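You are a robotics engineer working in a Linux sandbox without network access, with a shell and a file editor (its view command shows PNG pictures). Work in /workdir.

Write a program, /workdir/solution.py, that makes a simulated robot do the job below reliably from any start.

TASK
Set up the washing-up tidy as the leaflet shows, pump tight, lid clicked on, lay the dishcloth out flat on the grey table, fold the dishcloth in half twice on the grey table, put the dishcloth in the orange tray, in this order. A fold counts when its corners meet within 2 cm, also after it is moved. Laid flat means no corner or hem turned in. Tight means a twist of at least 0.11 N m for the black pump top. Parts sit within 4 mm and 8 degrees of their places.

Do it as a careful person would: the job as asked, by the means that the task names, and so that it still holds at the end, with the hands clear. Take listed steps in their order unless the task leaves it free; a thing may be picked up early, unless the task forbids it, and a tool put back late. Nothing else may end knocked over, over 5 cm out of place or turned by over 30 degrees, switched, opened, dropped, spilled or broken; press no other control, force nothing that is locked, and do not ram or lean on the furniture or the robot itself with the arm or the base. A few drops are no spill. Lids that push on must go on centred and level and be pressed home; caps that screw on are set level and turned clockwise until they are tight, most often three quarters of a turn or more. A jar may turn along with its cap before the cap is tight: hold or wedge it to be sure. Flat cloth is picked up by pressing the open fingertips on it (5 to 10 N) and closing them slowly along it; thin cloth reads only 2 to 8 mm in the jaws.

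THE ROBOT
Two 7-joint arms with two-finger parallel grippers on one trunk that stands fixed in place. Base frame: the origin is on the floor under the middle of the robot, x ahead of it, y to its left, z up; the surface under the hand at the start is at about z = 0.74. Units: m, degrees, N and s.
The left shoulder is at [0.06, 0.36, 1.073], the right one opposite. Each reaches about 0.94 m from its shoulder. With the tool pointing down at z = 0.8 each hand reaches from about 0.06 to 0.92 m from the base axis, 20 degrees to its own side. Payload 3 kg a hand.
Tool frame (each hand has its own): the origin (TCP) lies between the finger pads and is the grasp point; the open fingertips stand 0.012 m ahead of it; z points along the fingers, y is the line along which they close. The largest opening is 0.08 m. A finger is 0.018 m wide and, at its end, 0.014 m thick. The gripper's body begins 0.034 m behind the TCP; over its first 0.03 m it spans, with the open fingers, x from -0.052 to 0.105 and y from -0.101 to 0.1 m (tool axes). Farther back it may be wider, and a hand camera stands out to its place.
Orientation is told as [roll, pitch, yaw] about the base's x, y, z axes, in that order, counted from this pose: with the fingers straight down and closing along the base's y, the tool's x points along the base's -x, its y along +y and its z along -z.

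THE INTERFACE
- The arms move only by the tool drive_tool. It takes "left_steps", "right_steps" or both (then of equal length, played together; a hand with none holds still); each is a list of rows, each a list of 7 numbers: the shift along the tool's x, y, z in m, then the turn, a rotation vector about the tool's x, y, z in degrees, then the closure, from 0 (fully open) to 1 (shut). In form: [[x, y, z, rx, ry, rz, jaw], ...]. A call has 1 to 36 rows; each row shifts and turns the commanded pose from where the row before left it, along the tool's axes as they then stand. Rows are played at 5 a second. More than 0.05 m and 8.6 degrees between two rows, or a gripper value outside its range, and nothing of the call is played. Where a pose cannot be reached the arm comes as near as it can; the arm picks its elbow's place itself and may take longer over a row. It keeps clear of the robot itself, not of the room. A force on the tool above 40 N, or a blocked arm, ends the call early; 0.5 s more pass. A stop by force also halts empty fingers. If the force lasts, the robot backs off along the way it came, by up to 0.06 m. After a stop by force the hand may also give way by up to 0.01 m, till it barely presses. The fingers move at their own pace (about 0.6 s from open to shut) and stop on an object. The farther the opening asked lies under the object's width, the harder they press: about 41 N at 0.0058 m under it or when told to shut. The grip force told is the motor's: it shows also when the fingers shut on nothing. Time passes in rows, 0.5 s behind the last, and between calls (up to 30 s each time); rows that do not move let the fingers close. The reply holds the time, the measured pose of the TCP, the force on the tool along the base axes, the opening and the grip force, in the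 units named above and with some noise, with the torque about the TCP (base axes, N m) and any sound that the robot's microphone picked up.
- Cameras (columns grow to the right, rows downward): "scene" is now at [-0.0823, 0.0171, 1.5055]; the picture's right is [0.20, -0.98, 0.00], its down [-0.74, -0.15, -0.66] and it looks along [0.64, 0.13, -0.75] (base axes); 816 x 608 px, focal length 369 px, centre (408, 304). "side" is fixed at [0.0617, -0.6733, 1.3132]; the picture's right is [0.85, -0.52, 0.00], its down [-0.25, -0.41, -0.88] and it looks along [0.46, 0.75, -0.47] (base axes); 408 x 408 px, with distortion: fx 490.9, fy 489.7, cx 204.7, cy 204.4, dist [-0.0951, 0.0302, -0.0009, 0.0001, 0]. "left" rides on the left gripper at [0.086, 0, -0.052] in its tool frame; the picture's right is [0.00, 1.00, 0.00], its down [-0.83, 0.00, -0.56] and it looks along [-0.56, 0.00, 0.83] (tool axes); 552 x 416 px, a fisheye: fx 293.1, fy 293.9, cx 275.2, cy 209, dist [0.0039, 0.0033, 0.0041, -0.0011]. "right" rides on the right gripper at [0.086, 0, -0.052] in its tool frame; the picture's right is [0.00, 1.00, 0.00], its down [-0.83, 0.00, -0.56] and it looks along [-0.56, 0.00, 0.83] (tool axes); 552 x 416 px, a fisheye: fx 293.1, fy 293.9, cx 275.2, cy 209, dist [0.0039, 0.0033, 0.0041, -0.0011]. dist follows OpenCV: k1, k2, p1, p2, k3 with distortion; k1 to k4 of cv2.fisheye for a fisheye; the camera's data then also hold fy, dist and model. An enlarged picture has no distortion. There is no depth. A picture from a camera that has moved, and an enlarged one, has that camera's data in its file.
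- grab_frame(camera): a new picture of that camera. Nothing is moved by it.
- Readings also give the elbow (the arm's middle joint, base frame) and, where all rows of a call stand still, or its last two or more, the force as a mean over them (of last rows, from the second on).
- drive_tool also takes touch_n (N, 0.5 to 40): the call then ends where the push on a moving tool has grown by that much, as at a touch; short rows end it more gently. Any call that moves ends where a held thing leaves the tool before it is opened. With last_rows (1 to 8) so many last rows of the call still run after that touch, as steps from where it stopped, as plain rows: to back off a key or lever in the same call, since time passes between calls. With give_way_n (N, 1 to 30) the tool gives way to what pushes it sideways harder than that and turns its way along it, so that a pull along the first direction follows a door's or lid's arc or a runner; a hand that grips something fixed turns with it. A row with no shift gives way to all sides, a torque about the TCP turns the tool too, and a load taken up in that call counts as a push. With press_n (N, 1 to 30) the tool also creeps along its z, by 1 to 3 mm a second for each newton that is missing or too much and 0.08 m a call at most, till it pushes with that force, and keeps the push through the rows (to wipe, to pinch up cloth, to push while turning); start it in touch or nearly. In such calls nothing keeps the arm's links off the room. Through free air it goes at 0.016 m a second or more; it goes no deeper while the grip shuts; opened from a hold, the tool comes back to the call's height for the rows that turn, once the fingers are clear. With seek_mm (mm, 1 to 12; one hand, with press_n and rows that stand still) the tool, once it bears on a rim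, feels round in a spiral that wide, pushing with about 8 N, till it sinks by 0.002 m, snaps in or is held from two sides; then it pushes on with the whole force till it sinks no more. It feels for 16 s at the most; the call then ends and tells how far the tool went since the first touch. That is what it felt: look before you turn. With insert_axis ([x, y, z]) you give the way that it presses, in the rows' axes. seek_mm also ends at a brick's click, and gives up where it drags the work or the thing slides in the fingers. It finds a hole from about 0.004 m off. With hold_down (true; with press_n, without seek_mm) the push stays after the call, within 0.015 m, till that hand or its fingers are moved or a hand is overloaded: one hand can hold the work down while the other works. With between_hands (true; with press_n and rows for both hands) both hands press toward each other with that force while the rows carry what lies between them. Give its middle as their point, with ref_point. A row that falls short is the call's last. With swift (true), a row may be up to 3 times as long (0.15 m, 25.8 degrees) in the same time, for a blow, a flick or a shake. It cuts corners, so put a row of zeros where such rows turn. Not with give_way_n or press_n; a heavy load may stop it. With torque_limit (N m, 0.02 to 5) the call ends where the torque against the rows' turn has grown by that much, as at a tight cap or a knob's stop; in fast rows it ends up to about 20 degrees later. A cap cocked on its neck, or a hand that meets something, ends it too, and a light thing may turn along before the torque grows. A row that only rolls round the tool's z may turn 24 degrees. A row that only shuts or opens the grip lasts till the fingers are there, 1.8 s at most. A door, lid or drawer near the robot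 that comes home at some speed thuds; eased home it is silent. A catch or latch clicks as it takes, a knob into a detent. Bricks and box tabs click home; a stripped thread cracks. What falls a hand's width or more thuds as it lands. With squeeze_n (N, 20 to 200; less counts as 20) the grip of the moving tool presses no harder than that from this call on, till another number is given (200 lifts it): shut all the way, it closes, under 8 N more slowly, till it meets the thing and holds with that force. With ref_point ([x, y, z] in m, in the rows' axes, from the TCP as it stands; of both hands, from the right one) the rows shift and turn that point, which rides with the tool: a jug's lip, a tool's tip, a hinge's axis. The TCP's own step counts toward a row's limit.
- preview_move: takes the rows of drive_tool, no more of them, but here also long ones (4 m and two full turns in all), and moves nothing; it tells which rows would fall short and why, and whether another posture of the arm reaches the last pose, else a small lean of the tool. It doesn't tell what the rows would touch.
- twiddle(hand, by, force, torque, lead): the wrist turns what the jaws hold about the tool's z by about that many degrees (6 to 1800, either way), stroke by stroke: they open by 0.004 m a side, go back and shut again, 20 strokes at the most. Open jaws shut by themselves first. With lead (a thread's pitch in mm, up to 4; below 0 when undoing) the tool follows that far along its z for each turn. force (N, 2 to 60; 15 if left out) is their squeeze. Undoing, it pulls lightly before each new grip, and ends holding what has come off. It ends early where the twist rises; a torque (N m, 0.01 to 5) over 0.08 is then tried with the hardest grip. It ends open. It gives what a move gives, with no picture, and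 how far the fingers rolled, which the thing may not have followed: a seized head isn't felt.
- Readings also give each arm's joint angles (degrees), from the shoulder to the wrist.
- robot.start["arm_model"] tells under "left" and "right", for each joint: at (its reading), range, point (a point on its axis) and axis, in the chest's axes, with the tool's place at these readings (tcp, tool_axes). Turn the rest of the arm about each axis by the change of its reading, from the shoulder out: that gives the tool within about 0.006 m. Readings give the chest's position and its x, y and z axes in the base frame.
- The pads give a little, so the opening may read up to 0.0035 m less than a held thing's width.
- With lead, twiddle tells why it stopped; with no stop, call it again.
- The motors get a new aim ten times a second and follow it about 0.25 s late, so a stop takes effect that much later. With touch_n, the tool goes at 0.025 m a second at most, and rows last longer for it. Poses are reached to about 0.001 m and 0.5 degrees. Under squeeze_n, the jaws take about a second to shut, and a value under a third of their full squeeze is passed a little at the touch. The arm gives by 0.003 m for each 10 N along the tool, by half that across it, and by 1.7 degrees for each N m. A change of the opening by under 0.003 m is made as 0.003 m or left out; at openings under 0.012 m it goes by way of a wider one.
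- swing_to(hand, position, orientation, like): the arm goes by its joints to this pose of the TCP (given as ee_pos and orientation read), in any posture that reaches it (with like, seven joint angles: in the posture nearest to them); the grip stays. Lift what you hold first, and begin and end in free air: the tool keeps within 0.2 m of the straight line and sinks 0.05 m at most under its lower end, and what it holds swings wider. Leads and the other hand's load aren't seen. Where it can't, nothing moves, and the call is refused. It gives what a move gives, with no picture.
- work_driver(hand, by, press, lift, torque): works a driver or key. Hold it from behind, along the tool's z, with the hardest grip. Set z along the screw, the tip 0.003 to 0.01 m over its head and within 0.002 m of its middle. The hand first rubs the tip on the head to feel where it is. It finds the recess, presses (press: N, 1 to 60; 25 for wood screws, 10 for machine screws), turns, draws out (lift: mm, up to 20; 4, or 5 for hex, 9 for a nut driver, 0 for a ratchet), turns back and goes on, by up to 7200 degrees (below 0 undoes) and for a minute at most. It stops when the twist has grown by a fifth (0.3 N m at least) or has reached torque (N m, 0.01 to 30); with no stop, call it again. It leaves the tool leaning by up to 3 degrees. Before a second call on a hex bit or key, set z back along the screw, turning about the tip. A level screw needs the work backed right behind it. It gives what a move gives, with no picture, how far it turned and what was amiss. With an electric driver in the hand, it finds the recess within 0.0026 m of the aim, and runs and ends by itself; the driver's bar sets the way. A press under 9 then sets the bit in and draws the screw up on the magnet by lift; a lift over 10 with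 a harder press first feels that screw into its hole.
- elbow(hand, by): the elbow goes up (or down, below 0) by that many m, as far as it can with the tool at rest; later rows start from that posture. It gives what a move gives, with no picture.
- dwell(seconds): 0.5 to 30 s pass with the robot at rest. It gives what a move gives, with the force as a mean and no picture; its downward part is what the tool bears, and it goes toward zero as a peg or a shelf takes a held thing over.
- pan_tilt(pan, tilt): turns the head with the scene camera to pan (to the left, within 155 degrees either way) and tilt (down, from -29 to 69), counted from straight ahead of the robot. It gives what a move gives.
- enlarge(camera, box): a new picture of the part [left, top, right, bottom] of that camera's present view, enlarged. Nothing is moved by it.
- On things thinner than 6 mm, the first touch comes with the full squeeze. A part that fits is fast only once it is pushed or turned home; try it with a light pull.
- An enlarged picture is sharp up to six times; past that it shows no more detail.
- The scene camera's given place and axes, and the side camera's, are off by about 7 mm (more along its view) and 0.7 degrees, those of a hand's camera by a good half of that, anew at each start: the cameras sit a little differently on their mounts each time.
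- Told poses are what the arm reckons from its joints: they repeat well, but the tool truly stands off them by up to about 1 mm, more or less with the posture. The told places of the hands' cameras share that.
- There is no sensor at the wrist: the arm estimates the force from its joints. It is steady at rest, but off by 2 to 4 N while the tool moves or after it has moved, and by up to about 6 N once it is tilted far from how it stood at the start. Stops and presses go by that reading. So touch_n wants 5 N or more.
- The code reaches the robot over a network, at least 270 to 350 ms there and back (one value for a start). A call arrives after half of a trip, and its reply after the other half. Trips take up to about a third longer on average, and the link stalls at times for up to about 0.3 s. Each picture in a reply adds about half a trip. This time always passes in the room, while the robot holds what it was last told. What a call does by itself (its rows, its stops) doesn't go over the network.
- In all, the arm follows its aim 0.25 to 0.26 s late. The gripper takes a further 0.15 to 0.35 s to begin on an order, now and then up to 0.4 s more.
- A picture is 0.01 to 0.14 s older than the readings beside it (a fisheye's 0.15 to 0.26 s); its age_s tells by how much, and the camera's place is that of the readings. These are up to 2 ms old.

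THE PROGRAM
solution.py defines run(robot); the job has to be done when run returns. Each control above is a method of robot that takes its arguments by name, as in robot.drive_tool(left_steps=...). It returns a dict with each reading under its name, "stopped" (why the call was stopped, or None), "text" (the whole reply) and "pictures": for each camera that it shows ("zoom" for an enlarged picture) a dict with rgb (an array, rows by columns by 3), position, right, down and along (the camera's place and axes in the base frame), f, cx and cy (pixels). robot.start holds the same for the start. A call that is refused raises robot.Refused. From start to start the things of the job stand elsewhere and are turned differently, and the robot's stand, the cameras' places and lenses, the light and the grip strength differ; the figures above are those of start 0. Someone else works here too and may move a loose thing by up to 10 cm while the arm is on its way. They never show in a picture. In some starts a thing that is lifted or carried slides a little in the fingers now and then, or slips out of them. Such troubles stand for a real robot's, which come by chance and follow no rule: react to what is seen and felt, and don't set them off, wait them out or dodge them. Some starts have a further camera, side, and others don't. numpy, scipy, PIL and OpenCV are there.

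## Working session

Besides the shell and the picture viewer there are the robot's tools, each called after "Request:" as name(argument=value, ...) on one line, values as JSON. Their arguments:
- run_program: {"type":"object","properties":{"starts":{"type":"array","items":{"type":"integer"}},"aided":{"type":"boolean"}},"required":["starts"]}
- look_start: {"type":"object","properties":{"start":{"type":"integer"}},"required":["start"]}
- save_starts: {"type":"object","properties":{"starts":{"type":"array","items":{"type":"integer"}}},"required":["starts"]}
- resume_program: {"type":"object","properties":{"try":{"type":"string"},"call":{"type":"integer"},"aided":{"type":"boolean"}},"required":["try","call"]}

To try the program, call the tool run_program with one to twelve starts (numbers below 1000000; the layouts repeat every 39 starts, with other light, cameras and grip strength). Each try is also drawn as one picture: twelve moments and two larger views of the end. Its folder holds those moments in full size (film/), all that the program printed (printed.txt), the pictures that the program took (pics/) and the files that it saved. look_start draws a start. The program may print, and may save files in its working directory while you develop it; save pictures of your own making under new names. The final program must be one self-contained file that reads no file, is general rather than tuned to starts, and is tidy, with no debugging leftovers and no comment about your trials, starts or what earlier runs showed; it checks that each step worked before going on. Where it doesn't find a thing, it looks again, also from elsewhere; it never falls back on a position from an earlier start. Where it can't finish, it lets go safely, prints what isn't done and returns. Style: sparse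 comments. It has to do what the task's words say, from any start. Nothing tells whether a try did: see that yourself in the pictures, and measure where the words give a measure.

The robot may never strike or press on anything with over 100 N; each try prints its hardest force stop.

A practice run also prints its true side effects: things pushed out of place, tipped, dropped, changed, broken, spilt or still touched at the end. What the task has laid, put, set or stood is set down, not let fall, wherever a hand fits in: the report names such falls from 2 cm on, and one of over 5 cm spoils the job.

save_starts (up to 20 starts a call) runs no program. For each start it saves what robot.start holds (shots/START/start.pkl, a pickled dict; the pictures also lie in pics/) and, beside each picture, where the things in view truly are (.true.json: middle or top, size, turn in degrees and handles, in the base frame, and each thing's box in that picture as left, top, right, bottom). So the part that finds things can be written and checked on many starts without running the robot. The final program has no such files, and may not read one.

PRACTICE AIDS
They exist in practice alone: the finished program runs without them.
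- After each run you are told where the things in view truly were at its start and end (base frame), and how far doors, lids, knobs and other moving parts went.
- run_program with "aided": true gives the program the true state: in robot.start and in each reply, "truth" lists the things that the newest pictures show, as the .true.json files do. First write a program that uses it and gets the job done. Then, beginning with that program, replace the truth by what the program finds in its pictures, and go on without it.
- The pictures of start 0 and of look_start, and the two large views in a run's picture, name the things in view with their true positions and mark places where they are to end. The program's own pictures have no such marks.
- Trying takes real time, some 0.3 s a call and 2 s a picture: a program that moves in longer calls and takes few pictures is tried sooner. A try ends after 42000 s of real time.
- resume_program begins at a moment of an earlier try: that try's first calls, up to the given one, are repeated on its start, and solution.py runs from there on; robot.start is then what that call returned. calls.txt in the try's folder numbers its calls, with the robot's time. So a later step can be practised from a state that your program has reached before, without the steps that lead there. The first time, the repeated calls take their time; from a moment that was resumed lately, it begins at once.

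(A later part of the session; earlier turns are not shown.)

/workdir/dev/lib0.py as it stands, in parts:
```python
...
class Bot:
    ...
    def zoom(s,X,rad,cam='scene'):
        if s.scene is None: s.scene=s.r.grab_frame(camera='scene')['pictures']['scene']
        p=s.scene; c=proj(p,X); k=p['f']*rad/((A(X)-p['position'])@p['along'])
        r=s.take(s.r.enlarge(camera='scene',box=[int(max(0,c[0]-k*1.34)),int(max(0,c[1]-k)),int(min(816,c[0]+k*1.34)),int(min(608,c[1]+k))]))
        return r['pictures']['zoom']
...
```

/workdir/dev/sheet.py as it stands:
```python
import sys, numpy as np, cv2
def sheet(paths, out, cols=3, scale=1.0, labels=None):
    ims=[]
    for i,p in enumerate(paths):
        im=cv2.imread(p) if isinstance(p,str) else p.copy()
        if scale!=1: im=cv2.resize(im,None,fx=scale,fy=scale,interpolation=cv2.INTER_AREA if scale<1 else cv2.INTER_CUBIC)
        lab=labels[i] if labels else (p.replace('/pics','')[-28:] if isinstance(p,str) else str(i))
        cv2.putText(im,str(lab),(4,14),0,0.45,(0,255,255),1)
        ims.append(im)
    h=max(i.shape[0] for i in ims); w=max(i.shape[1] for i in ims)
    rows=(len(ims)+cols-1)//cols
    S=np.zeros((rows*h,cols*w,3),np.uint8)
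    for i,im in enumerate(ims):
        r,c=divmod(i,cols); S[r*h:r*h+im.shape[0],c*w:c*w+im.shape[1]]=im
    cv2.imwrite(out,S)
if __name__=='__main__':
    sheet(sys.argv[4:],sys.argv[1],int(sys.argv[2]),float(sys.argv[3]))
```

Request:
run_program(starts=[0,39,78,117,156,195,234,273,312,351,390,429], aided=true)

```text
start 0: the program ran to its end; ended at 21 s after 11 calls; force stops 0; side effects: st cloth is still touched; picture: runs/006_start0/film.png
truly, at the start (base frame, m): tidy base middle [0.737, 0.398, 0.751], turned 91.0 degrees; brown soap bottle middle [0.527, 0.503, 0.789], turned 24.0 degrees; brush dish middle [0.478, 0.295, 0.754], turned 95.0 degrees; steel tin middle [0.61, 0.525, 0.777], turned -11.0 degrees; round pot brush middle [0.485, 0.383, 0.772], turned 107.0 degrees; black pump top middle [0.606, 0.327, 0.754], turned -64.0 degrees; wooden tin lid middle [0.639, 0.242, 0.748], turned -25.0 degrees; dishcloth middle [0.654, 0.066, 0.756], its own corners [[0.624, 0.073, 0.741], [0.607, 0.003, 0.748], [0.685, -0.021, 0.741], [0.691, 0.191, 0.741]], 28% lying open; grey table top [0.748, 0.14, 0.74], turned -90.0 degrees; tray top [0.556, -0.181, 0.744], turned -96.0 degrees; pump block middle [0.589, 0.422, 0.768], turned -72.0 degrees; orange tray middle [0.556, -0.181, 0.751], turned -96.0 degrees
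truly, at the end (base frame, m): tidy base middle [0.737, 0.398, 0.751], turned 91.0 degrees; brown soap bottle middle [0.527, 0.503, 0.789], turned 24.0 degrees; brush dish middle [0.478, 0.295, 0.754], turned 95.0 degrees; steel tin middle [0.61, 0.525, 0.777], turned -11.0 degrees; round pot brush middle [0.485, 0.383, 0.772], turned 107.0 degrees; black pump top middle [0.606, 0.327, 0.754], turned -64.0 degrees; wooden tin lid middle [0.639, 0.242, 0.748], turned -25.0 degrees; dishcloth middle [0.603, 0.097, 1.012], its own corners [[0.6, 0.107, 0.918], [0.608, 0.074, 0.815], [0.624, 0.056, 0.968], [0.599, 0.115, 1.164]], 14% lying open; grey table top [0.748, 0.14, 0.74], turned -90.0 degrees; tray top [0.556, -0.181, 0.744], turned -96.0 degrees; orange tray middle [0.556, -0.181, 0.751], turned -96.0 degrees

start 39: the program ran to its end; ended at 26 s after 11 calls; force stops 0; side effects: st cloth is still touched; picture: runs/006_start39/film.png
truly, at the start (base frame, m): tidy base middle [0.737, 0.398, 0.751], turned 91.0 degrees; brown soap bottle middle [0.527, 0.503, 0.789], turned 24.0 degrees; brush dish middle [0.478, 0.295, 0.754], turned 95.0 degrees; steel tin middle [0.61, 0.525, 0.777], turned -11.0 degrees; round pot brush middle [0.485, 0.383, 0.772], turned 107.0 degrees; black pump top middle [0.606, 0.327, 0.754], turned -64.0 degrees; wooden tin lid middle [0.639, 0.242, 0.748], turned -25.0 degrees; dishcloth middle [0.654, 0.066, 0.756], its own corners [[0.624, 0.073, 0.741], [0.607, 0.003, 0.748], [0.685, -0.021, 0.741], [0.691, 0.191, 0.741]], 28% lying open; grey table top [0.748, 0.14, 0.74], turned -90.0 degrees; tray top [0.556, -0.181, 0.744], turned -96.0 degrees; pump block middle [0.589, 0.421, 0.768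], turned -72.0 degrees; orange tray middle [0.556, -0.181, 0.751], turned -96.0 degrees
truly, at the end (base frame, m): tidy base middle [0.737, 0.398, 0.751], turned 91.0 degrees; brown soap bottle middle [0.527, 0.503, 0.789], turned 24.0 degrees; brush dish middle [0.478, 0.295, 0.754], turned 95.0 degrees; steel tin middle [0.61, 0.525, 0.777], turned -11.0 degrees; round pot brush middle [0.485, 0.383, 0.772], turned 107.0 degrees; black pump top middle [0.606, 0.327, 0.754], turned -64.0 degrees; wooden tin lid middle [0.639, 0.242, 0.748], turned -25.0 degrees; dishcloth middle [0.594, 0.093, 0.996], its own corners [[0.596, 0.108, 0.911], [0.585, 0.057, 0.795], [0.618, 0.046, 0.961], [0.598, 0.098, 1.187]], 13% lying open; grey table top [0.748, 0.14, 0.74], turned -90.0 degrees; tray top [0.556, -0.181, 0.744], turned -96.0 degrees; orange tray middle [0.556, -0.181, 0.751], turned -96.0 degrees

start 78: the program ran to its end; ended at 14 s after 8 calls; force stops 0; side effects: none; picture: runs/006_start78/film.png
truly, at the start (base frame, m): tidy base middle [0.737, 0.398, 0.751], turned 91.0 degrees; brown soap bottle middle [0.527, 0.503, 0.789], turned 24.0 degrees; brush dish middle [0.478, 0.295, 0.754], turned 95.0 degrees; steel tin middle [0.61, 0.525, 0.777], turned -11.0 degrees; round pot brush middle [0.485, 0.383, 0.772], turned 107.0 degrees; black pump top middle [0.606, 0.327, 0.754], turned -64.0 degrees; wooden tin lid middle [0.639, 0.242, 0.748], turned -25.0 degrees; dishcloth middle [0.654, 0.066, 0.756], its own corners [[0.624, 0.073, 0.741], [0.607, 0.003, 0.748], [0.685, -0.021, 0.741], [0.691, 0.191, 0.741]], 28% lying open; grey table top [0.748, 0.14, 0.74], turned -90.0 degrees; tray top [0.556, -0.181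, 0.744], turned -96.0 degrees; pump block middle [0.589, 0.422, 0.768], turned -72.0 degrees; orange tray middle [0.556, -0.181, 0.751], turned -96.0 degrees
truly, at the end (base frame, m): tidy base middle [0.737, 0.398, 0.751], turned 91.0 degrees; brown soap bottle middle [0.527, 0.503, 0.789], turned 24.0 degrees; brush dish middle [0.478, 0.295, 0.754], turned 95.0 degrees; steel tin middle [0.61, 0.525, 0.777], turned -11.0 degrees; round pot brush middle [0.485, 0.383, 0.772], turned 107.0 degrees; black pump top middle [0.606, 0.327, 0.754], turned -64.0 degrees; wooden tin lid middle [0.639, 0.242, 0.748], turned -25.0 degrees; dishcloth middle [0.655, 0.067, 0.756], its own corners [[0.624, 0.073, 0.741], [0.607, 0.003, 0.747], [0.693, -0.021, 0.741], [0.685, 0.198, 0.741]], 29% lying open; grey table top [0.748, 0.14, 0.74], turned -90.0 degrees; tray top [0.556, -0.181, 0.744], turned -96.0 degrees; tidy leaflet middle [0.95, 0.244, 0.873], turned -91.0 degrees; pump block middle [0.589, 0.422, 0.768], turned -72.0 degrees; orange tray middle [0.556, -0.181, 0.751], turned -96.0 degrees

start 117: the program ran to its end; ended at 20 s after 11 calls; force stops 0; side effects: st cloth is still touched; picture: runs/006_start117/film.png
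truly, at the start (base frame, m): tidy base middle [0.737, 0.398, 0.751], turned 91.0 degrees; brown soap bottle middle [0.527, 0.503, 0.789], turned 24.0 degrees; brush dish middle [0.478, 0.295, 0.754], turned 95.0 degrees; steel tin middle [0.61, 0.525, 0.777], turned -11.0 degrees; round pot brush middle [0.485, 0.383, 0.772], turned 107.0 degrees; black pump top middle [0.606, 0.327, 0.754], turned -64.0 degrees; wooden tin lid middle [0.639, 0.242, 0.748], turned -25.0 degrees; dishcloth middle [0.654, 0.066, 0.756], its own corners [[0.624, 0.073, 0.741], [0.607, 0.003, 0.748], [0.685, -0.021, 0.741], [0.691, 0.191, 0.741]], 28% lying open; grey table top [0.748, 0.14, 0.74], turned -90.0 degrees; tray top [0.556, -0.181, 0.744], turned -96.0 degrees; pump block middle [0.589, 0.421, 0.768], turned -72.0 degrees; orange tray middle [0.556, -0.181, 0.751], turned -96.0 degrees
truly, at the end (base frame, m): tidy base middle [0.737, 0.398, 0.751], turned 91.0 degrees; brown soap bottle middle [0.527, 0.503, 0.789], turned 24.0 degrees; brush dish middle [0.478, 0.295, 0.754], turned 95.0 degrees; steel tin middle [0.61, 0.525, 0.777], turned -11.0 degrees; round pot brush middle [0.485, 0.383, 0.772], turned 107.0 degrees; black pump top middle [0.606, 0.327, 0.754], turned -64.0 degrees; wooden tin lid middle [0.639, 0.242, 0.748], turned -25.0 degrees; dishcloth middle [0.616, 0.109, 1.009], its own corners [[0.61, 0.081, 0.91], [0.598, 0.154, 0.814], [0.661, 0.107, 0.959], [0.598, 0.098, 1.211]], 14% lying open; grey table top [0.748, 0.14, 0.74], turned -90.0 degrees; tray top [0.556, -0.181, 0.744], turned -96.0 degrees; orange tray middle [0.556, -0.181, 0.751], turned -96.0 degrees

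start 156: the program ran to its end; ended at 19 s after 11 calls; force stops 0; side effects: st cloth is still touched; picture: runs/006_start156/film.png
truly, at the start (base frame, m): tidy base middle [0.737, 0.398, 0.751], turned 91.0 degrees; brown soap bottle middle [0.527, 0.503, 0.789], turned 24.0 degrees; brush dish middle [0.478, 0.295, 0.754], turned 95.0 degrees; steel tin middle [0.61, 0.525, 0.777], turned -11.0 degrees; round pot brush middle [0.485, 0.383, 0.772], turned 107.0 degrees; black pump top middle [0.606, 0.327, 0.754], turned -64.0 degrees; wooden tin lid middle [0.639, 0.242, 0.748], turned -25.0 degrees; dishcloth middle [0.654, 0.066, 0.756], its own corners [[0.624, 0.073, 0.741], [0.607, 0.003, 0.748], [0.685, -0.021, 0.741], [0.691, 0.191, 0.741]], 28% lying open; grey table top [0.748, 0.14, 0.74], turned -90.0 degrees; tray top [0.556, -0.181, 0.744], turned -96.0 degrees; pump block middle [0.589, 0.421, 0.768], turned -72.0 degrees; orange tray middle [0.556, -0.181, 0.751], turned -96.0 degrees
truly, at the end (base frame, m): tidy base middle [0.737, 0.398, 0.751], turned 91.0 degrees; brown soap bottle middle [0.527, 0.503, 0.789], turned 24.0 degrees; brush dish middle [0.478, 0.295, 0.754], turned 95.0 degrees; steel tin middle [0.61, 0.525, 0.777], turned -11.0 degrees; round pot brush middle [0.485, 0.383, 0.772], turned 107.0 degrees; black pump top middle [0.606, 0.327, 0.754], turned -64.0 degrees; wooden tin lid middle [0.639, 0.242, 0.748], turned -25.0 degrees; dishcloth middle [0.624, 0.095, 1.003], its own corners [[0.541, 0.11, 0.888], [0.635, 0.039, 0.809], [0.6, 0.134, 0.979], [0.579, 0.098, 1.188]], 13% lying open; grey table top [0.748, 0.14, 0.74], turned -90.0 degrees; tray top [0.556, -0.181, 0.744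], turned -96.0 degrees; orange tray middle [0.556, -0.181, 0.751], turned -96.0 degrees

start 195: the program ran to its end; ended at 17 s after 11 calls; force stops 0; side effects: st cloth is still touched; picture: runs/006_start195/film.png
truly, at the start (base frame, m): tidy base middle [0.737, 0.398, 0.751], turned 91.0 degrees; brown soap bottle middle [0.527, 0.503, 0.789], turned 24.0 degrees; brush dish middle [0.478, 0.295, 0.754], turned 95.0 degrees; steel tin middle [0.61, 0.525, 0.777], turned -11.0 degrees; round pot brush middle [0.485, 0.383, 0.772], turned 107.0 degrees; black pump top middle [0.606, 0.327, 0.754], turned -64.0 degrees; wooden tin lid middle [0.639, 0.242, 0.748], turned -25.0 degrees; dishcloth middle [0.654, 0.066, 0.756], its own corners [[0.624, 0.073, 0.741], [0.607, 0.003, 0.748], [0.685, -0.021, 0.741], [0.691, 0.191, 0.741]], 28% lying open; grey table top [0.748, 0.14, 0.74], turned -90.0 degrees; tray top [0.556, -0.181, 0.744], turned -96.0 degrees; pump block middle [0.589, 0.421, 0.768], turned -72.0 degrees; orange tray middle [0.556, -0.181, 0.751], turned -96.0 degrees
truly, at the end (base frame, m): tidy base middle [0.737, 0.398, 0.751], turned 91.0 degrees; brown soap bottle middle [0.527, 0.503, 0.789], turned 24.0 degrees; brush dish middle [0.478, 0.295, 0.754], turned 95.0 degrees; steel tin middle [0.61, 0.525, 0.777], turned -11.0 degrees; round pot brush middle [0.485, 0.383, 0.772], turned 107.0 degrees; black pump top middle [0.606, 0.327, 0.754], turned -64.0 degrees; wooden tin lid middle [0.639, 0.242, 0.748], turned -25.0 degrees; dishcloth middle [0.604, 0.092, 1.002], its own corners [[0.55, 0.13, 0.905], [0.624, 0.066, 0.802], [0.638, 0.062, 0.972], [0.597, 0.111, 1.173]], 15% lying open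; grey table top [0.748, 0.14, 0.74], turned -90.0 degrees; tray top [0.556, -0.181, 0.744], turned -96.0 degrees; orange tray middle [0.556, -0.181, 0.751], turned -96.0 degrees

start 234: the program ran to its end; ended at 16 s after 8 calls; force stops 0; side effects: none; picture: runs/006_start234/film.png
truly, at the start (base frame, m): tidy base middle [0.737, 0.398, 0.751], turned 91.0 degrees; brown soap bottle middle [0.527, 0.503, 0.789], turned 24.0 degrees; brush dish middle [0.478, 0.295, 0.754], turned 95.0 degrees; steel tin middle [0.61, 0.525, 0.777], turned -11.0 degrees; round pot brush middle [0.485, 0.383, 0.772], turned 107.0 degrees; black pump top middle [0.606, 0.327, 0.754], turned -64.0 degrees; wooden tin lid middle [0.639, 0.242, 0.748], turned -25.0 degrees; dishcloth middle [0.654, 0.066, 0.756], its own corners [[0.624, 0.073, 0.741], [0.607, 0.003, 0.748], [0.685, -0.021, 0.741], [0.691, 0.191, 0.741]], 28% lying open; grey table top [0.748, 0.14, 0.74], turned -90.0 degrees; tray top [0.556, -0.181, 0.744], turned -96.0 degrees; orange tray middle [0.556, -0.181, 0.751], turned -96.0 degrees; pump block middle [0.589, 0.421, 0.768], turned -72.0 degrees
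truly, at the end (base frame, m): tidy base middle [0.737, 0.398, 0.751], turned 91.0 degrees; brown soap bottle middle [0.527, 0.503, 0.789], turned 24.0 degrees; brush dish middle [0.478, 0.295, 0.754], turned 95.0 degrees; steel tin middle [0.61, 0.525, 0.777], turned -11.0 degrees; round pot brush middle [0.485, 0.383, 0.772], turned 107.0 degrees; black pump top middle [0.606, 0.327, 0.754], turned -64.0 degrees; wooden tin lid middle [0.639, 0.242, 0.748], turned -25.0 degrees; dishcloth middle [0.655, 0.066, 0.756], its own corners [[0.624, 0.073, 0.741], [0.607, 0.003, 0.747], [0.7, -0.023, 0.741], [0.69, 0.196, 0.741]], 29% lying open; grey table top [0.748, 0.14, 0.74], turned -90.0 degrees; tray top [0.556, -0.181, 0.744], turned -96.0 degrees; tidy leaflet middle [0.95, 0.244, 0.873], turned -91.0 degrees; pump block middle [0.589, 0.421, 0.768], turned -72.0 degrees; orange tray middle [0.556, -0.181, 0.751], turned -96.0 degrees

start 273: the program ran to its end; ended at 16 s after 11 calls; force stops 0; side effects: st cloth is still touched; picture: runs/006_start273/film.png
truly, at the start (base frame, m): tidy base middle [0.737, 0.398, 0.751], turned 91.0 degrees; brown soap bottle middle [0.527, 0.503, 0.789], turned 24.0 degrees; brush dish middle [0.478, 0.295, 0.754], turned 95.0 degrees; steel tin middle [0.61, 0.525, 0.777], turned -11.0 degrees; round pot brush middle [0.485, 0.383, 0.772], turned 107.0 degrees; black pump top middle [0.606, 0.327, 0.754], turned -64.0 degrees; wooden tin lid middle [0.639, 0.242, 0.748], turned -25.0 degrees; dishcloth middle [0.654, 0.066, 0.756], its own corners [[0.624, 0.073, 0.741], [0.607, 0.003, 0.748], [0.685, -0.021, 0.741], [0.691, 0.191, 0.741]], 28% lying open; grey table top [0.748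, 0.14, 0.74], turned -90.0 degrees; tray top [0.556, -0.181, 0.744], turned -96.0 degrees; pump block middle [0.589, 0.421, 0.768], turned -72.0 degrees; orange tray middle [0.556, -0.181, 0.751], turned -96.0 degrees
truly, at the end (base frame, m): tidy base middle [0.737, 0.398, 0.751], turned 91.0 degrees; brown soap bottle middle [0.527, 0.503, 0.789], turned 24.0 degrees; brush dish middle [0.478, 0.295, 0.754], turned 95.0 degrees; steel tin middle [0.61, 0.525, 0.777], turned -11.0 degrees; round pot brush middle [0.485, 0.383, 0.772], turned 107.0 degrees; black pump top middle [0.606, 0.327, 0.754], turned -64.0 degrees; wooden tin lid middle [0.639, 0.242, 0.748], turned -25.0 degrees; dishcloth middle [0.601, 0.094, 1.013], its own corners [[0.599, 0.102, 0.919], [0.602, 0.07, 0.815], [0.62, 0.06, 0.968], [0.599, 0.114, 1.164]], 14% lying open; grey table top [0.748, 0.14, 0.74], turned -90.0 degrees; tray top [0.556, -0.181, 0.744], turned -96.0 degrees; orange tray middle [0.556, -0.181, 0.751], turned -96.0 degrees

start 312: the program ran to its end; ended at 11 s after 8 calls; force stops 0; side effects: none; picture: runs/006_start312/film.png
truly, at the start (base frame, m): tidy base middle [0.737, 0.398, 0.751], turned 91.0 degrees; brown soap bottle middle [0.527, 0.503, 0.789], turned 24.0 degrees; brush dish middle [0.478, 0.295, 0.754], turned 95.0 degrees; steel tin middle [0.61, 0.525, 0.777], turned -11.0 degrees; round pot brush middle [0.485, 0.383, 0.772], turned 107.0 degrees; black pump top middle [0.606, 0.327, 0.754], turned -64.0 degrees; wooden tin lid middle [0.639, 0.242, 0.748], turned -25.0 degrees; dishcloth middle [0.654, 0.066, 0.756], its own corners [[0.624, 0.073, 0.741], [0.607, 0.003, 0.748], [0.685, -0.021, 0.741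], [0.691, 0.191, 0.741]], 28% lying open; grey table top [0.748, 0.14, 0.74], turned -90.0 degrees; tray top [0.556, -0.181, 0.744], turned -96.0 degrees; orange tray middle [0.556, -0.181, 0.751], turned -96.0 degrees; pump block middle [0.589, 0.422, 0.768], turned -72.0 degrees
truly, at the end (base frame, m): tidy base middle [0.737, 0.398, 0.751], turned 91.0 degrees; brown soap bottle middle [0.527, 0.503, 0.789], turned 24.0 degrees; brush dish middle [0.478, 0.295, 0.754], turned 95.0 degrees; steel tin middle [0.61, 0.525, 0.777], turned -11.0 degrees; round pot brush middle [0.485, 0.383, 0.772], turned 107.0 degrees; black pump top middle [0.606, 0.327, 0.754], turned -64.0 degrees; wooden tin lid middle [0.639, 0.242, 0.748], turned -25.0 degrees; dishcloth middle [0.654, 0.066, 0.756], its own corners [[0.624, 0.073, 0.741], [0.607, 0.003, 0.748], [0.685, -0.021, 0.741], [0.691, 0.191, 0.741]], 28% lying open; grey table top [0.748, 0.14, 0.74], turned -90.0 degrees; tray top [0.556, -0.181, 0.744], turned -96.0 degrees; tidy leaflet middle [0.95, 0.244, 0.873], turned -91.0 degrees; pump block middle [0.589, 0.422, 0.768], turned -72.0 degrees; orange tray middle [0.556, -0.181, 0.751], turned -96.0 degrees

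start 351: the program ran to its end; ended at 10 s after 8 calls; force stops 0; side effects: none; picture: runs/006_start351/film.png
truly, at the start (base frame, m): tidy base middle [0.737, 0.398, 0.751], turned 91.0 degrees; brown soap bottle middle [0.527, 0.503, 0.789], turned 24.0 degrees; brush dish middle [0.478, 0.295, 0.754], turned 95.0 degrees; steel tin middle [0.61, 0.525, 0.777], turned -11.0 degrees; round pot brush middle [0.485, 0.383, 0.772], turned 107.0 degrees; black pump top middle [0.606, 0.327, 0.754], turned -64.0 degrees; wooden tin lid middle [0.639, 0.242, 0.748], turned -25.0 degrees; dishcloth middle [0.654, 0.066, 0.756], its own corners [[0.624, 0.073, 0.741], [0.607, 0.003, 0.748], [0.685, -0.021, 0.741], [0.691, 0.191, 0.741]], 28% lying open; grey table top [0.748, 0.14, 0.74], turned -90.0 degrees; tray top [0.556, -0.181, 0.744], turned -96.0 degrees; pump block middle [0.589, 0.421, 0.768], turned -72.0 degrees; orange tray middle [0.556, -0.181, 0.751], turned -96.0 degrees
truly, at the end (base frame, m): tidy base middle [0.737, 0.398, 0.751], turned 91.0 degrees; brown soap bottle middle [0.527, 0.503, 0.789], turned 24.0 degrees; brush dish middle [0.478, 0.295, 0.754], turned 95.0 degrees; steel tin middle [0.61, 0.525, 0.777], turned -11.0 degrees; round pot brush middle [0.485, 0.383, 0.772], turned 107.0 degrees; black pump top middle [0.606, 0.327, 0.754], turned -64.0 degrees; wooden tin lid middle [0.639, 0.242, 0.748], turned -25.0 degrees; dishcloth middle [0.654, 0.066, 0.756], its own corners [[0.624, 0.073, 0.741], [0.607, 0.003, 0.748], [0.685, -0.021, 0.741], [0.691, 0.191, 0.741]], 28% lying open; grey table top [0.748, 0.14, 0.74], turned -90.0 degrees; tray top [0.556, -0.181, 0.744], turned -96.0 degrees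; tidy leaflet middle [0.95, 0.244, 0.873], turned -91.0 degrees; pump block middle [0.589, 0.421, 0.768], turned -72.0 degrees; orange tray middle [0.556, -0.181, 0.751], turned -96.0 degrees

start 390: the program ran to its end; ended at 10 s after 8 calls; force stops 0; side effects: none; picture: runs/006_start390/film.png
truly, at the start (base frame, m): tidy base middle [0.737, 0.398, 0.751], turned 91.0 degrees; brown soap bottle middle [0.527, 0.503, 0.789], turned 24.0 degrees; brush dish middle [0.478, 0.295, 0.754], turned 95.0 degrees; steel tin middle [0.61, 0.525, 0.777], turned -11.0 degrees; round pot brush middle [0.485, 0.383, 0.772], turned 107.0 degrees; black pump top middle [0.606, 0.327, 0.754], turned -64.0 degrees; wooden tin lid middle [0.639, 0.242, 0.748], turned -25.0 degrees; dishcloth middle [0.654, 0.066, 0.756], its own corners [[0.624, 0.073, 0.741], [0.607, 0.003, 0.748], [0.685, -0.021, 0.741], [0.691, 0.191, 0.741]], 28% lying open; grey table top [0.748, 0.14, 0.74], turned -90.0 degrees; tray top [0.556, -0.181, 0.744], turned -96.0 degrees; orange tray middle [0.556, -0.181, 0.751], turned -96.0 degrees; pump block middle [0.589, 0.421, 0.768], turned -72.0 degrees
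truly, at the end (base frame, m): tidy base middle [0.737, 0.398, 0.751], turned 91.0 degrees; brown soap bottle middle [0.527, 0.503, 0.789], turned 24.0 degrees; brush dish middle [0.478, 0.295, 0.754], turned 95.0 degrees; steel tin middle [0.61, 0.525, 0.777], turned -11.0 degrees; round pot brush middle [0.485, 0.383, 0.772], turned 107.0 degrees; black pump top middle [0.606, 0.327, 0.754], turned -64.0 degrees; wooden tin lid middle [0.639, 0.242, 0.748], turned -25.0 degrees; dishcloth middle [0.656, 0.066, 0.756], its own corners [[0.624, 0.073, 0.741], [0.607, 0.003, 0.747], [0.702, -0.023, 0.741], [0.692, 0.197, 0.741]], 29% lying open; grey table top [0.748, 0.14, 0.74], turned -90.0 degrees; tray top [0.556, -0.181, 0.744], turned -96.0 degrees; tidy leaflet middle [0.95, 0.244, 0.873], turned -91.0 degrees; pump block middle [0.589, 0.421, 0.768], turned -72.0 degrees; orange tray middle [0.556, -0.181, 0.751], turned -96.0 degrees

start 429: the program ran to its end; ended at 10 s after 8 calls; force stops 0; side effects: none; picture: runs/006_start429/film.png
truly, at the start (base frame, m): tidy base middle [0.737, 0.398, 0.751], turned 91.0 degrees; brown soap bottle middle [0.527, 0.503, 0.789], turned 24.0 degrees; brush dish middle [0.478, 0.295, 0.754], turned 95.0 degrees; steel tin middle [0.61, 0.525, 0.777], turned -11.0 degrees; round pot brush middle [0.485, 0.383, 0.772], turned 107.0 degrees; black pump top middle [0.606, 0.327, 0.754], turned -64.0 degrees; wooden tin lid middle [0.639, 0.242, 0.748], turned -25.0 degrees; dishcloth middle [0.654, 0.066, 0.756], its own corners [[0.624, 0.073, 0.741], [0.607, 0.003, 0.748], [0.685, -0.021, 0.741], [0.691, 0.191, 0.741]], 28% lying open; grey table top [0.748, 0.14, 0.74], turned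 -90.0 degrees; tray top [0.556, -0.181, 0.744], turned -96.0 degrees; orange tray middle [0.556, -0.181, 0.751], turned -96.0 degrees; pump block middle [0.589, 0.421, 0.768], turned -72.0 degrees
truly, at the end (base frame, m): tidy base middle [0.737, 0.398, 0.751], turned 91.0 degrees; brown soap bottle middle [0.527, 0.503, 0.789], turned 24.0 degrees; brush dish middle [0.478, 0.295, 0.754], turned 95.0 degrees; steel tin middle [0.61, 0.525, 0.777], turned -11.0 degrees; round pot brush middle [0.485, 0.383, 0.772], turned 107.0 degrees; black pump top middle [0.606, 0.327, 0.754], turned -64.0 degrees; wooden tin lid middle [0.639, 0.242, 0.748], turned -25.0 degrees; dishcloth middle [0.654, 0.066, 0.756], its own corners [[0.624, 0.073, 0.741], [0.607, 0.003, 0.748], [0.685, -0.021, 0.741], [0.691, 0.191, 0.741]], 28% lying open; grey table top [0.748, 0.14, 0.74], turned -90.0 degrees; tray top [0.556, -0.181, 0.744], turned -96.0 degrees; tidy leaflet middle [0.95, 0.244, 0.873], turned -91.0 degrees; pump block middle [0.589, 0.421, 0.768], turned -72.0 degrees; orange tray middle [0.556, -0.181, 0.751], turned -96.0 degrees
```

```bash
cd /workdir; for s in 0 39 78 117 156 195 234 273 312 351 390 429; do echo == $s; cat runs/006_start$s/log.txt | sed -e "s/'T', \[[^]]*\], //" -e 's/{.*}//' | awk 'NR==1||NR==2||NR>=6' | cut -c1-170; done
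```

```text
== 0
00:45:34
(0.045, 0, 0, 0.04, 7, 10)
t 5.7 (33s) ('l', [0.694, 0.1458, 0.7543], [-0.2, -0.2, -0.3], 'F', [-1.1, 0.5, -1.2], 'gap', 0.04, 0.0)  
t 14.5 (136s) ('l', [0.6948, 0.1451, 0.7537], [0.0, -0.2, -0.2], 'F', [-1.5, 2.5, 7.7], 'gap', 0.0023, 16.7)  
t 16.6 (158s) ('l', [0.6919, 0.1473, 0.8161], [-0.1, -0.1, -0.2], 'F', [-0.8, 0.6, -2.2], 'gap', 0.0023, 16.1)  
   cloth [[0.624, 0.073, 0.741], [0.607, 0.002, 0.751], [0.694, -0.018, 0.741], [0.69, 0.162, 0.78]] 0.27 0.814 
t 20.1 (194s) ('l', [0.6015, 0.0999, 1.1998], [-0.2, 0.1, 0.3], 'F', [-1.0, -0.7, -1.8], 'gap', 0.0023, 16.6)  
   cloth [[0.596, 0.108, 0.918], [0.619, 0.091, 0.815], [0.624, 0.052, 0.969], [0.599, 0.115, 1.164]] 0.14 1.198 
00:49:00
== 39
00:46:06
(0.015, 0, 0, 0.05, 7, 10)
t 6.1 (15s) ('l', [0.692, 0.176, 0.7571], [0.0, 0.0, 0.1], 'F', [-0.1, -0.3, 0.0], 'gap', 0.05, 0.0)  
t 18.7 (146s) ('l', [0.693, 0.1756, 0.7534], [-0.2, -0.5, -0.2], 'F', [0.2, -1.3, 7.0], 'gap', 0.0027, 7.2)  
t 20.6 (167s) ('l', [0.691, 0.1769, 0.8154], [-0.1, 0.4, 0.3], 'F', [-1.1, -1.6, -1.0], 'gap', 0.0027, 8.2)  
   cloth [[0.624, 0.073, 0.741], [0.613, -0.006, 0.761], [0.728, -0.009, 0.741], [0.69, 0.177, 0.803]] 0.3 0.822 
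t 24.3 (204s) ('l', [0.5997, 0.0975, 1.2004], [0.2, -0.1, -0.2], 'F', [-0.4, -2.0, -1.1], 'gap', 0.0027, 8.2)  
   cloth [[0.581, 0.109, 0.909], [0.59, 0.062, 0.795], [0.615, 0.046, 0.962], [0.598, 0.098, 1.187]] 0.13 1.206 
00:49:41
== 78
00:45:34
(0.035, 0, 90, 0.04, 7, 10)
t 6.0 (23s) ('l', [0.6924, 0.1561, 0.7552], [0.1, 0.0, -90.0], 'F', [-0.1, 1.1, -0.6], 'gap', 0.04, 0.1)  
t 11.8 (93s) ('l', [0.6935, 0.1558, 0.7539], [0.1, 0.1, -89.7], 'F', [-1.3, 0.5, 7.6], 'gap', 0.0, 15.6)  
t 13.6 (119s) ('l', [0.6914, 0.1567, 0.815], [-0.1, -0.3, -90.2], 'F', [-0.6, 0.8, -0.5], 'gap', 0.0, 15.4)  
   cloth [[0.624, 0.073, 0.741], [0.607, 0.003, 0.747], [0.693, -0.021, 0.741], [0.685, 0.198, 0.741]] 0.29 0.805 
== 117
00:46:10
(0.025, 0, 90, 0.06, 7, 10)
t 6.7 (22s) ('l', [0.6921, 0.1666, 0.7556], [-0.1, -0.1, -89.9], 'F', [-2.5, -1.2, 0.6], 'gap', 0.0591, 0.0)  
t 12.2 (91s) ('l', [0.6932, 0.1661, 0.7543], [0.1, -0.1, -90.3], 'F', [-2.1, 0.2, 7.0], 'gap', 0.0026, 44.9)  
t 14.1 (114s) ('l', [0.6906, 0.1662, 0.8151], [-0.4, -0.2, -89.8], 'F', [-0.4, -0.6, -1.1], 'gap', 0.0026, 44.8)  
   cloth [[0.624, 0.073, 0.741], [0.61, -0.002, 0.758], [0.728, -0.01, 0.741], [0.691, 0.168, 0.825]] 0.26 0.825 
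t 19.0 (166s) ('l', [0.6001, 0.0981, 1.2002], [0.3, -0.2, 0.0], 'F', [-1.2, 0.2, -2.1], 'gap', 0.0026, 44.9)  
   cloth [[0.61, 0.084, 0.912], [0.611, 0.166, 0.815], [0.664, 0.097, 0.96], [0.598, 0.099, 1.211]] 0.14 1.211 
00:49:06
== 156
00:46:11
(0.022, 0.008, 45, 0.04, 7, 10)
t 6.9 (20s) ('l', [0.6999, 0.1677, 0.7569], [0.1, -0.1, -44.9], 'F', [0.4, -0.4, 0.0], 'gap', 0.0401, 0.1)  
t 12.7 (85s) ('l', [0.7013, 0.1677, 0.7536], [-0.3, -0.2, -45.0], 'F', [-1.7, -1.3, 7.1], 'gap', 0.0025, 37.0)  
t 14.4 (106s) ('l', [0.6986, 0.1692, 0.8146], [-0.1, 0.2, -45.0], 'F', [-0.2, 0.8, -0.2], 'gap', 0.0025, 37.0)  
   cloth [[0.624, 0.073, 0.741], [0.612, -0.005, 0.76], [0.713, -0.013, 0.741], [0.685, 0.183, 0.803]] 0.28 0.816 
t 18.1 (146s) ('l', [0.5991, 0.0983, 1.1997], [0.2, 0.0, -0.2], 'F', [-0.3, -0.4, -0.5], 'gap', 0.0025, 37.0)  
   cloth [[0.558, 0.145, 0.886], [0.607, 0.034, 0.81], [0.605, 0.139, 0.977], [0.579, 0.098, 1.187]] 0.13 1.201 
00:48:47
== 195
00:46:12
(0.03, 0, 0, 0.03, 7, 10)
t 5.6 (18s) ('l', [0.6925, 0.161, 0.7558], [0.0, 0.0, 0.0], 'F', [0.9, -0.3, -0.4], 'gap', 0.03, 0.1)  
t 10.1 (64s) ('l', [0.6945, 0.1606, 0.754], [0.1, -0.3, 0.3], 'F', [-0.7, 1.4, 7.1], 'gap', 0.0023, 23.2)  
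t 11.8 (89s) ('l', [0.6908, 0.1615, 0.8152], [0.0, 0.5, -0.2], 'F', [0.5, -0.7, -0.4], 'gap', 0.0023, 23.1)  
   cloth [[0.624, 0.073, 0.741], [0.61, -0.003, 0.759], [0.722, -0.011, 0.741], [0.69, 0.171, 0.788]] 0.28 0.812 
t 15.4 (127s) ('l', [0.5979, 0.1009, 1.2001], [-0.2, -0.2, 0.0], 'F', [0.8, 0.6, -1.0], 'gap', 0.0023, 23.3)  
   cloth [[0.523, 0.132, 0.906], [0.627, 0.059, 0.803], [0.635, 0.052, 0.975], [0.597, 0.111, 1.173]] 0.15 1.197 
00:48:29
== 234
00:46:09
(0.03, 0, 90, 0.025, 7, 10)
t 6.1 (17s) ('l', [0.6926, 0.1622, 0.7553], [0.1, -0.1, -90.0], 'F', [-1.0, 1.8, 0.6], 'gap', 0.025, 0.1)  
t 12.6 (101s) ('l', [0.6938, 0.1617, 0.7539], [0.1, -0.1, -90.0], 'F', [-0.7, 1.3, 6.8], 'gap', 0.0016, 0.1)  
t 15.0 (121s) ('l', [0.6908, 0.1612, 0.8156], [0.0, -0.1, -90.0], 'F', [-1.0, 0.2, -0.6], 'gap', 0.0, 17.7)  
   cloth [[0.624, 0.073, 0.741], [0.607, 0.003, 0.747], [0.7, -0.023, 0.741], [0.69, 0.196, 0.741]] 0.29 0.804 
== 273
00:45:34
(0.045, 0, 0, 0.04, 7, 1)
t 6.9 (37s) ('l', [0.6933, 0.1444, 0.7551], [0.1, 0.2, 0.0], 'F', [-1.2, 1.4, 0.0], 'gap', 0.0401, 0.0)  
t 9.3 (62s) ('l', [0.6943, 0.1446, 0.7544], [-0.2, -0.3, 0.1], 'F', [0.3, 2.1, 6.0], 'gap', 0.0022, 45.0)  
t 11.1 (86s) ('l', [0.6924, 0.1463, 0.8155], [-0.3, 0.5, 0.1], 'F', [0.3, 0.4, -2.1], 'gap', 0.0022, 45.0)  
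   cloth [[0.624, 0.073, 0.741], [0.607, 0.002, 0.751], [0.692, -0.018, 0.741], [0.69, 0.164, 0.78]] 0.26 0.813 
t 14.7 (136s) ('l', [0.6002, 0.0984, 1.1997], [0.5, 0.1, -0.4], 'F', [-0.1, 0.3, -3.7], 'gap', 0.0022, 45.1)  
   cloth [[0.587, 0.102, 0.917], [0.62, 0.097, 0.816], [0.615, 0.048, 0.971], [0.599, 0.114, 1.164]] 0.14 1.198 
00:48:01
== 312
00:45:34
(0.02, 0, 0, 0.03, 7, 1)
t 5.8 (17s) ('l', [0.6922, 0.1695, 0.7573], [-0.2, -0.1, -0.3], 'F', [-0.2, 0.7, 0.6], 'gap', 0.0296, 0.1)  
t 8.0 (33s) ('l', [0.6923, 0.1697, 0.7547], [-0.2, -0.1, -0.3], 'F', [-0.3, -0.4, 0.8], 'gap', 0.0, 25.4)  
t 9.9 (41s) ('l', [0.6916, 0.1712, 0.8205], [-0.2, -0.2, 0.2], 'F', [-1.8, 1.2, -0.5], 'gap', 0.0, 24.7)  
   cloth [[0.624, 0.073, 0.741], [0.607, 0.003, 0.748], [0.685, -0.021, 0.741], [0.691, 0.191, 0.741]] 0.28 0.805 
== 351
00:45:31
(0.03, 0, 90, 0.03, 4, 1)
t 6.0 (17s) ('l', [0.693, 0.1608, 0.7608], [0.6, -0.1, -90.0], 'F', [-0.8, -2.0, 2.7], 'gap', 0.03, 0.0)  
t 7.9 (25s) ('l', [0.6931, 0.1608, 0.7609], [0.6, -0.1, -90.0], 'F', [-0.8, -2.1, 2.7], 'gap', 0.0, 25.9)  
t 9.6 (31s) ('l', [0.6926, 0.1617, 0.8186], [-0.2, 0.1, -89.9], 'F', [0.6, -0.5, 2.3], 'gap', 0.0, 25.4)  
   cloth [[0.624, 0.073, 0.741], [0.607, 0.003, 0.748], [0.685, -0.021, 0.741], [0.691, 0.191, 0.741]] 0.28 0.805 
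== 390
00:46:12
(0.03, 0, 90, 0.03, 12, 1)
t 6.2 (20s) ('l', [0.6935, 0.1607, 0.7536], [0.0, 0.1, -90.0], 'F', [-2.1, 0.6, 4.5], 'gap', 0.0299, 0.1)  
t 8.0 (44s) ('l', [0.6943, 0.16, 0.7534], [0.3, 0.0, -90.0], 'F', [-4.0, 0.3, 11.1], 'gap', 0.0, 21.4)  
t 9.7 (64s) ('l', [0.6905, 0.1621, 0.8133], [-0.4, -0.1, -90.0], 'F', [-1.9, -1.2, -2.3], 'gap', 0.0, 21.2)  
   cloth [[0.624, 0.073, 0.741], [0.607, 0.003, 0.747], [0.702, -0.023, 0.741], [0.692, 0.197, 0.741]] 0.29 0.803 
== 429
00:45:34
(0.008, 0, 0, 0.04, 7, 1)
t 5.7 (21s) ('l', [0.6929, 0.1832, 0.757], [0.0, -0.2, 0.0], 'F', [-1.6, 1.7, 0.8], 'gap', 0.04, 0.1)  
t 7.7 (37s) ('l', [0.6926, 0.1831, 0.7549], [0.0, -0.2, 0.0], 'F', [-0.6, 0.4, 1.5], 'gap', 0.0, 32.8)  
t 9.5 (44s) ('l', [0.6905, 0.1829, 0.8202], [0.0, -0.2, 0.0], 'F', [-1.6, -0.1, 0.0], 'gap', 0.0, 32.5)  
   cloth [[0.624, 0.073, 0.741], [0.607, 0.003, 0.748], [0.685, -0.021, 0.741], [0.691, 0.191, 0.741]] 0.28 0.805 
```

```bash
cd /workdir; python3 - <<'E'
import sys; sys.path.insert(0,'/workdir/dev')
from sheet import sheet
import glob,cv2
ims=[]
for s in (0,39,117,156,195,273):
    ims.append(cv2.imread(glob.glob(f'runs/006_start{s}/pics/*zoom.png')[0])[100:560,280:540])
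for s in (0,39,117,156,195,273):
    ims.append(cv2.resize(cv2.imread(sorted(glob.glob(f'runs/006_start{s}/pics/*side.png'))[-1])[:230,130:260],None,fx=2,fy=2))
sheet(ims,'dev/v/a.png',6)
sheet([f for s in (0,39,117,78) for f in sorted(glob.glob(f'runs/006_start{s}/pics/*left.png'))[1:4]],'dev/v/b.png',6,0.55)
E
```

```text
(no output)
```

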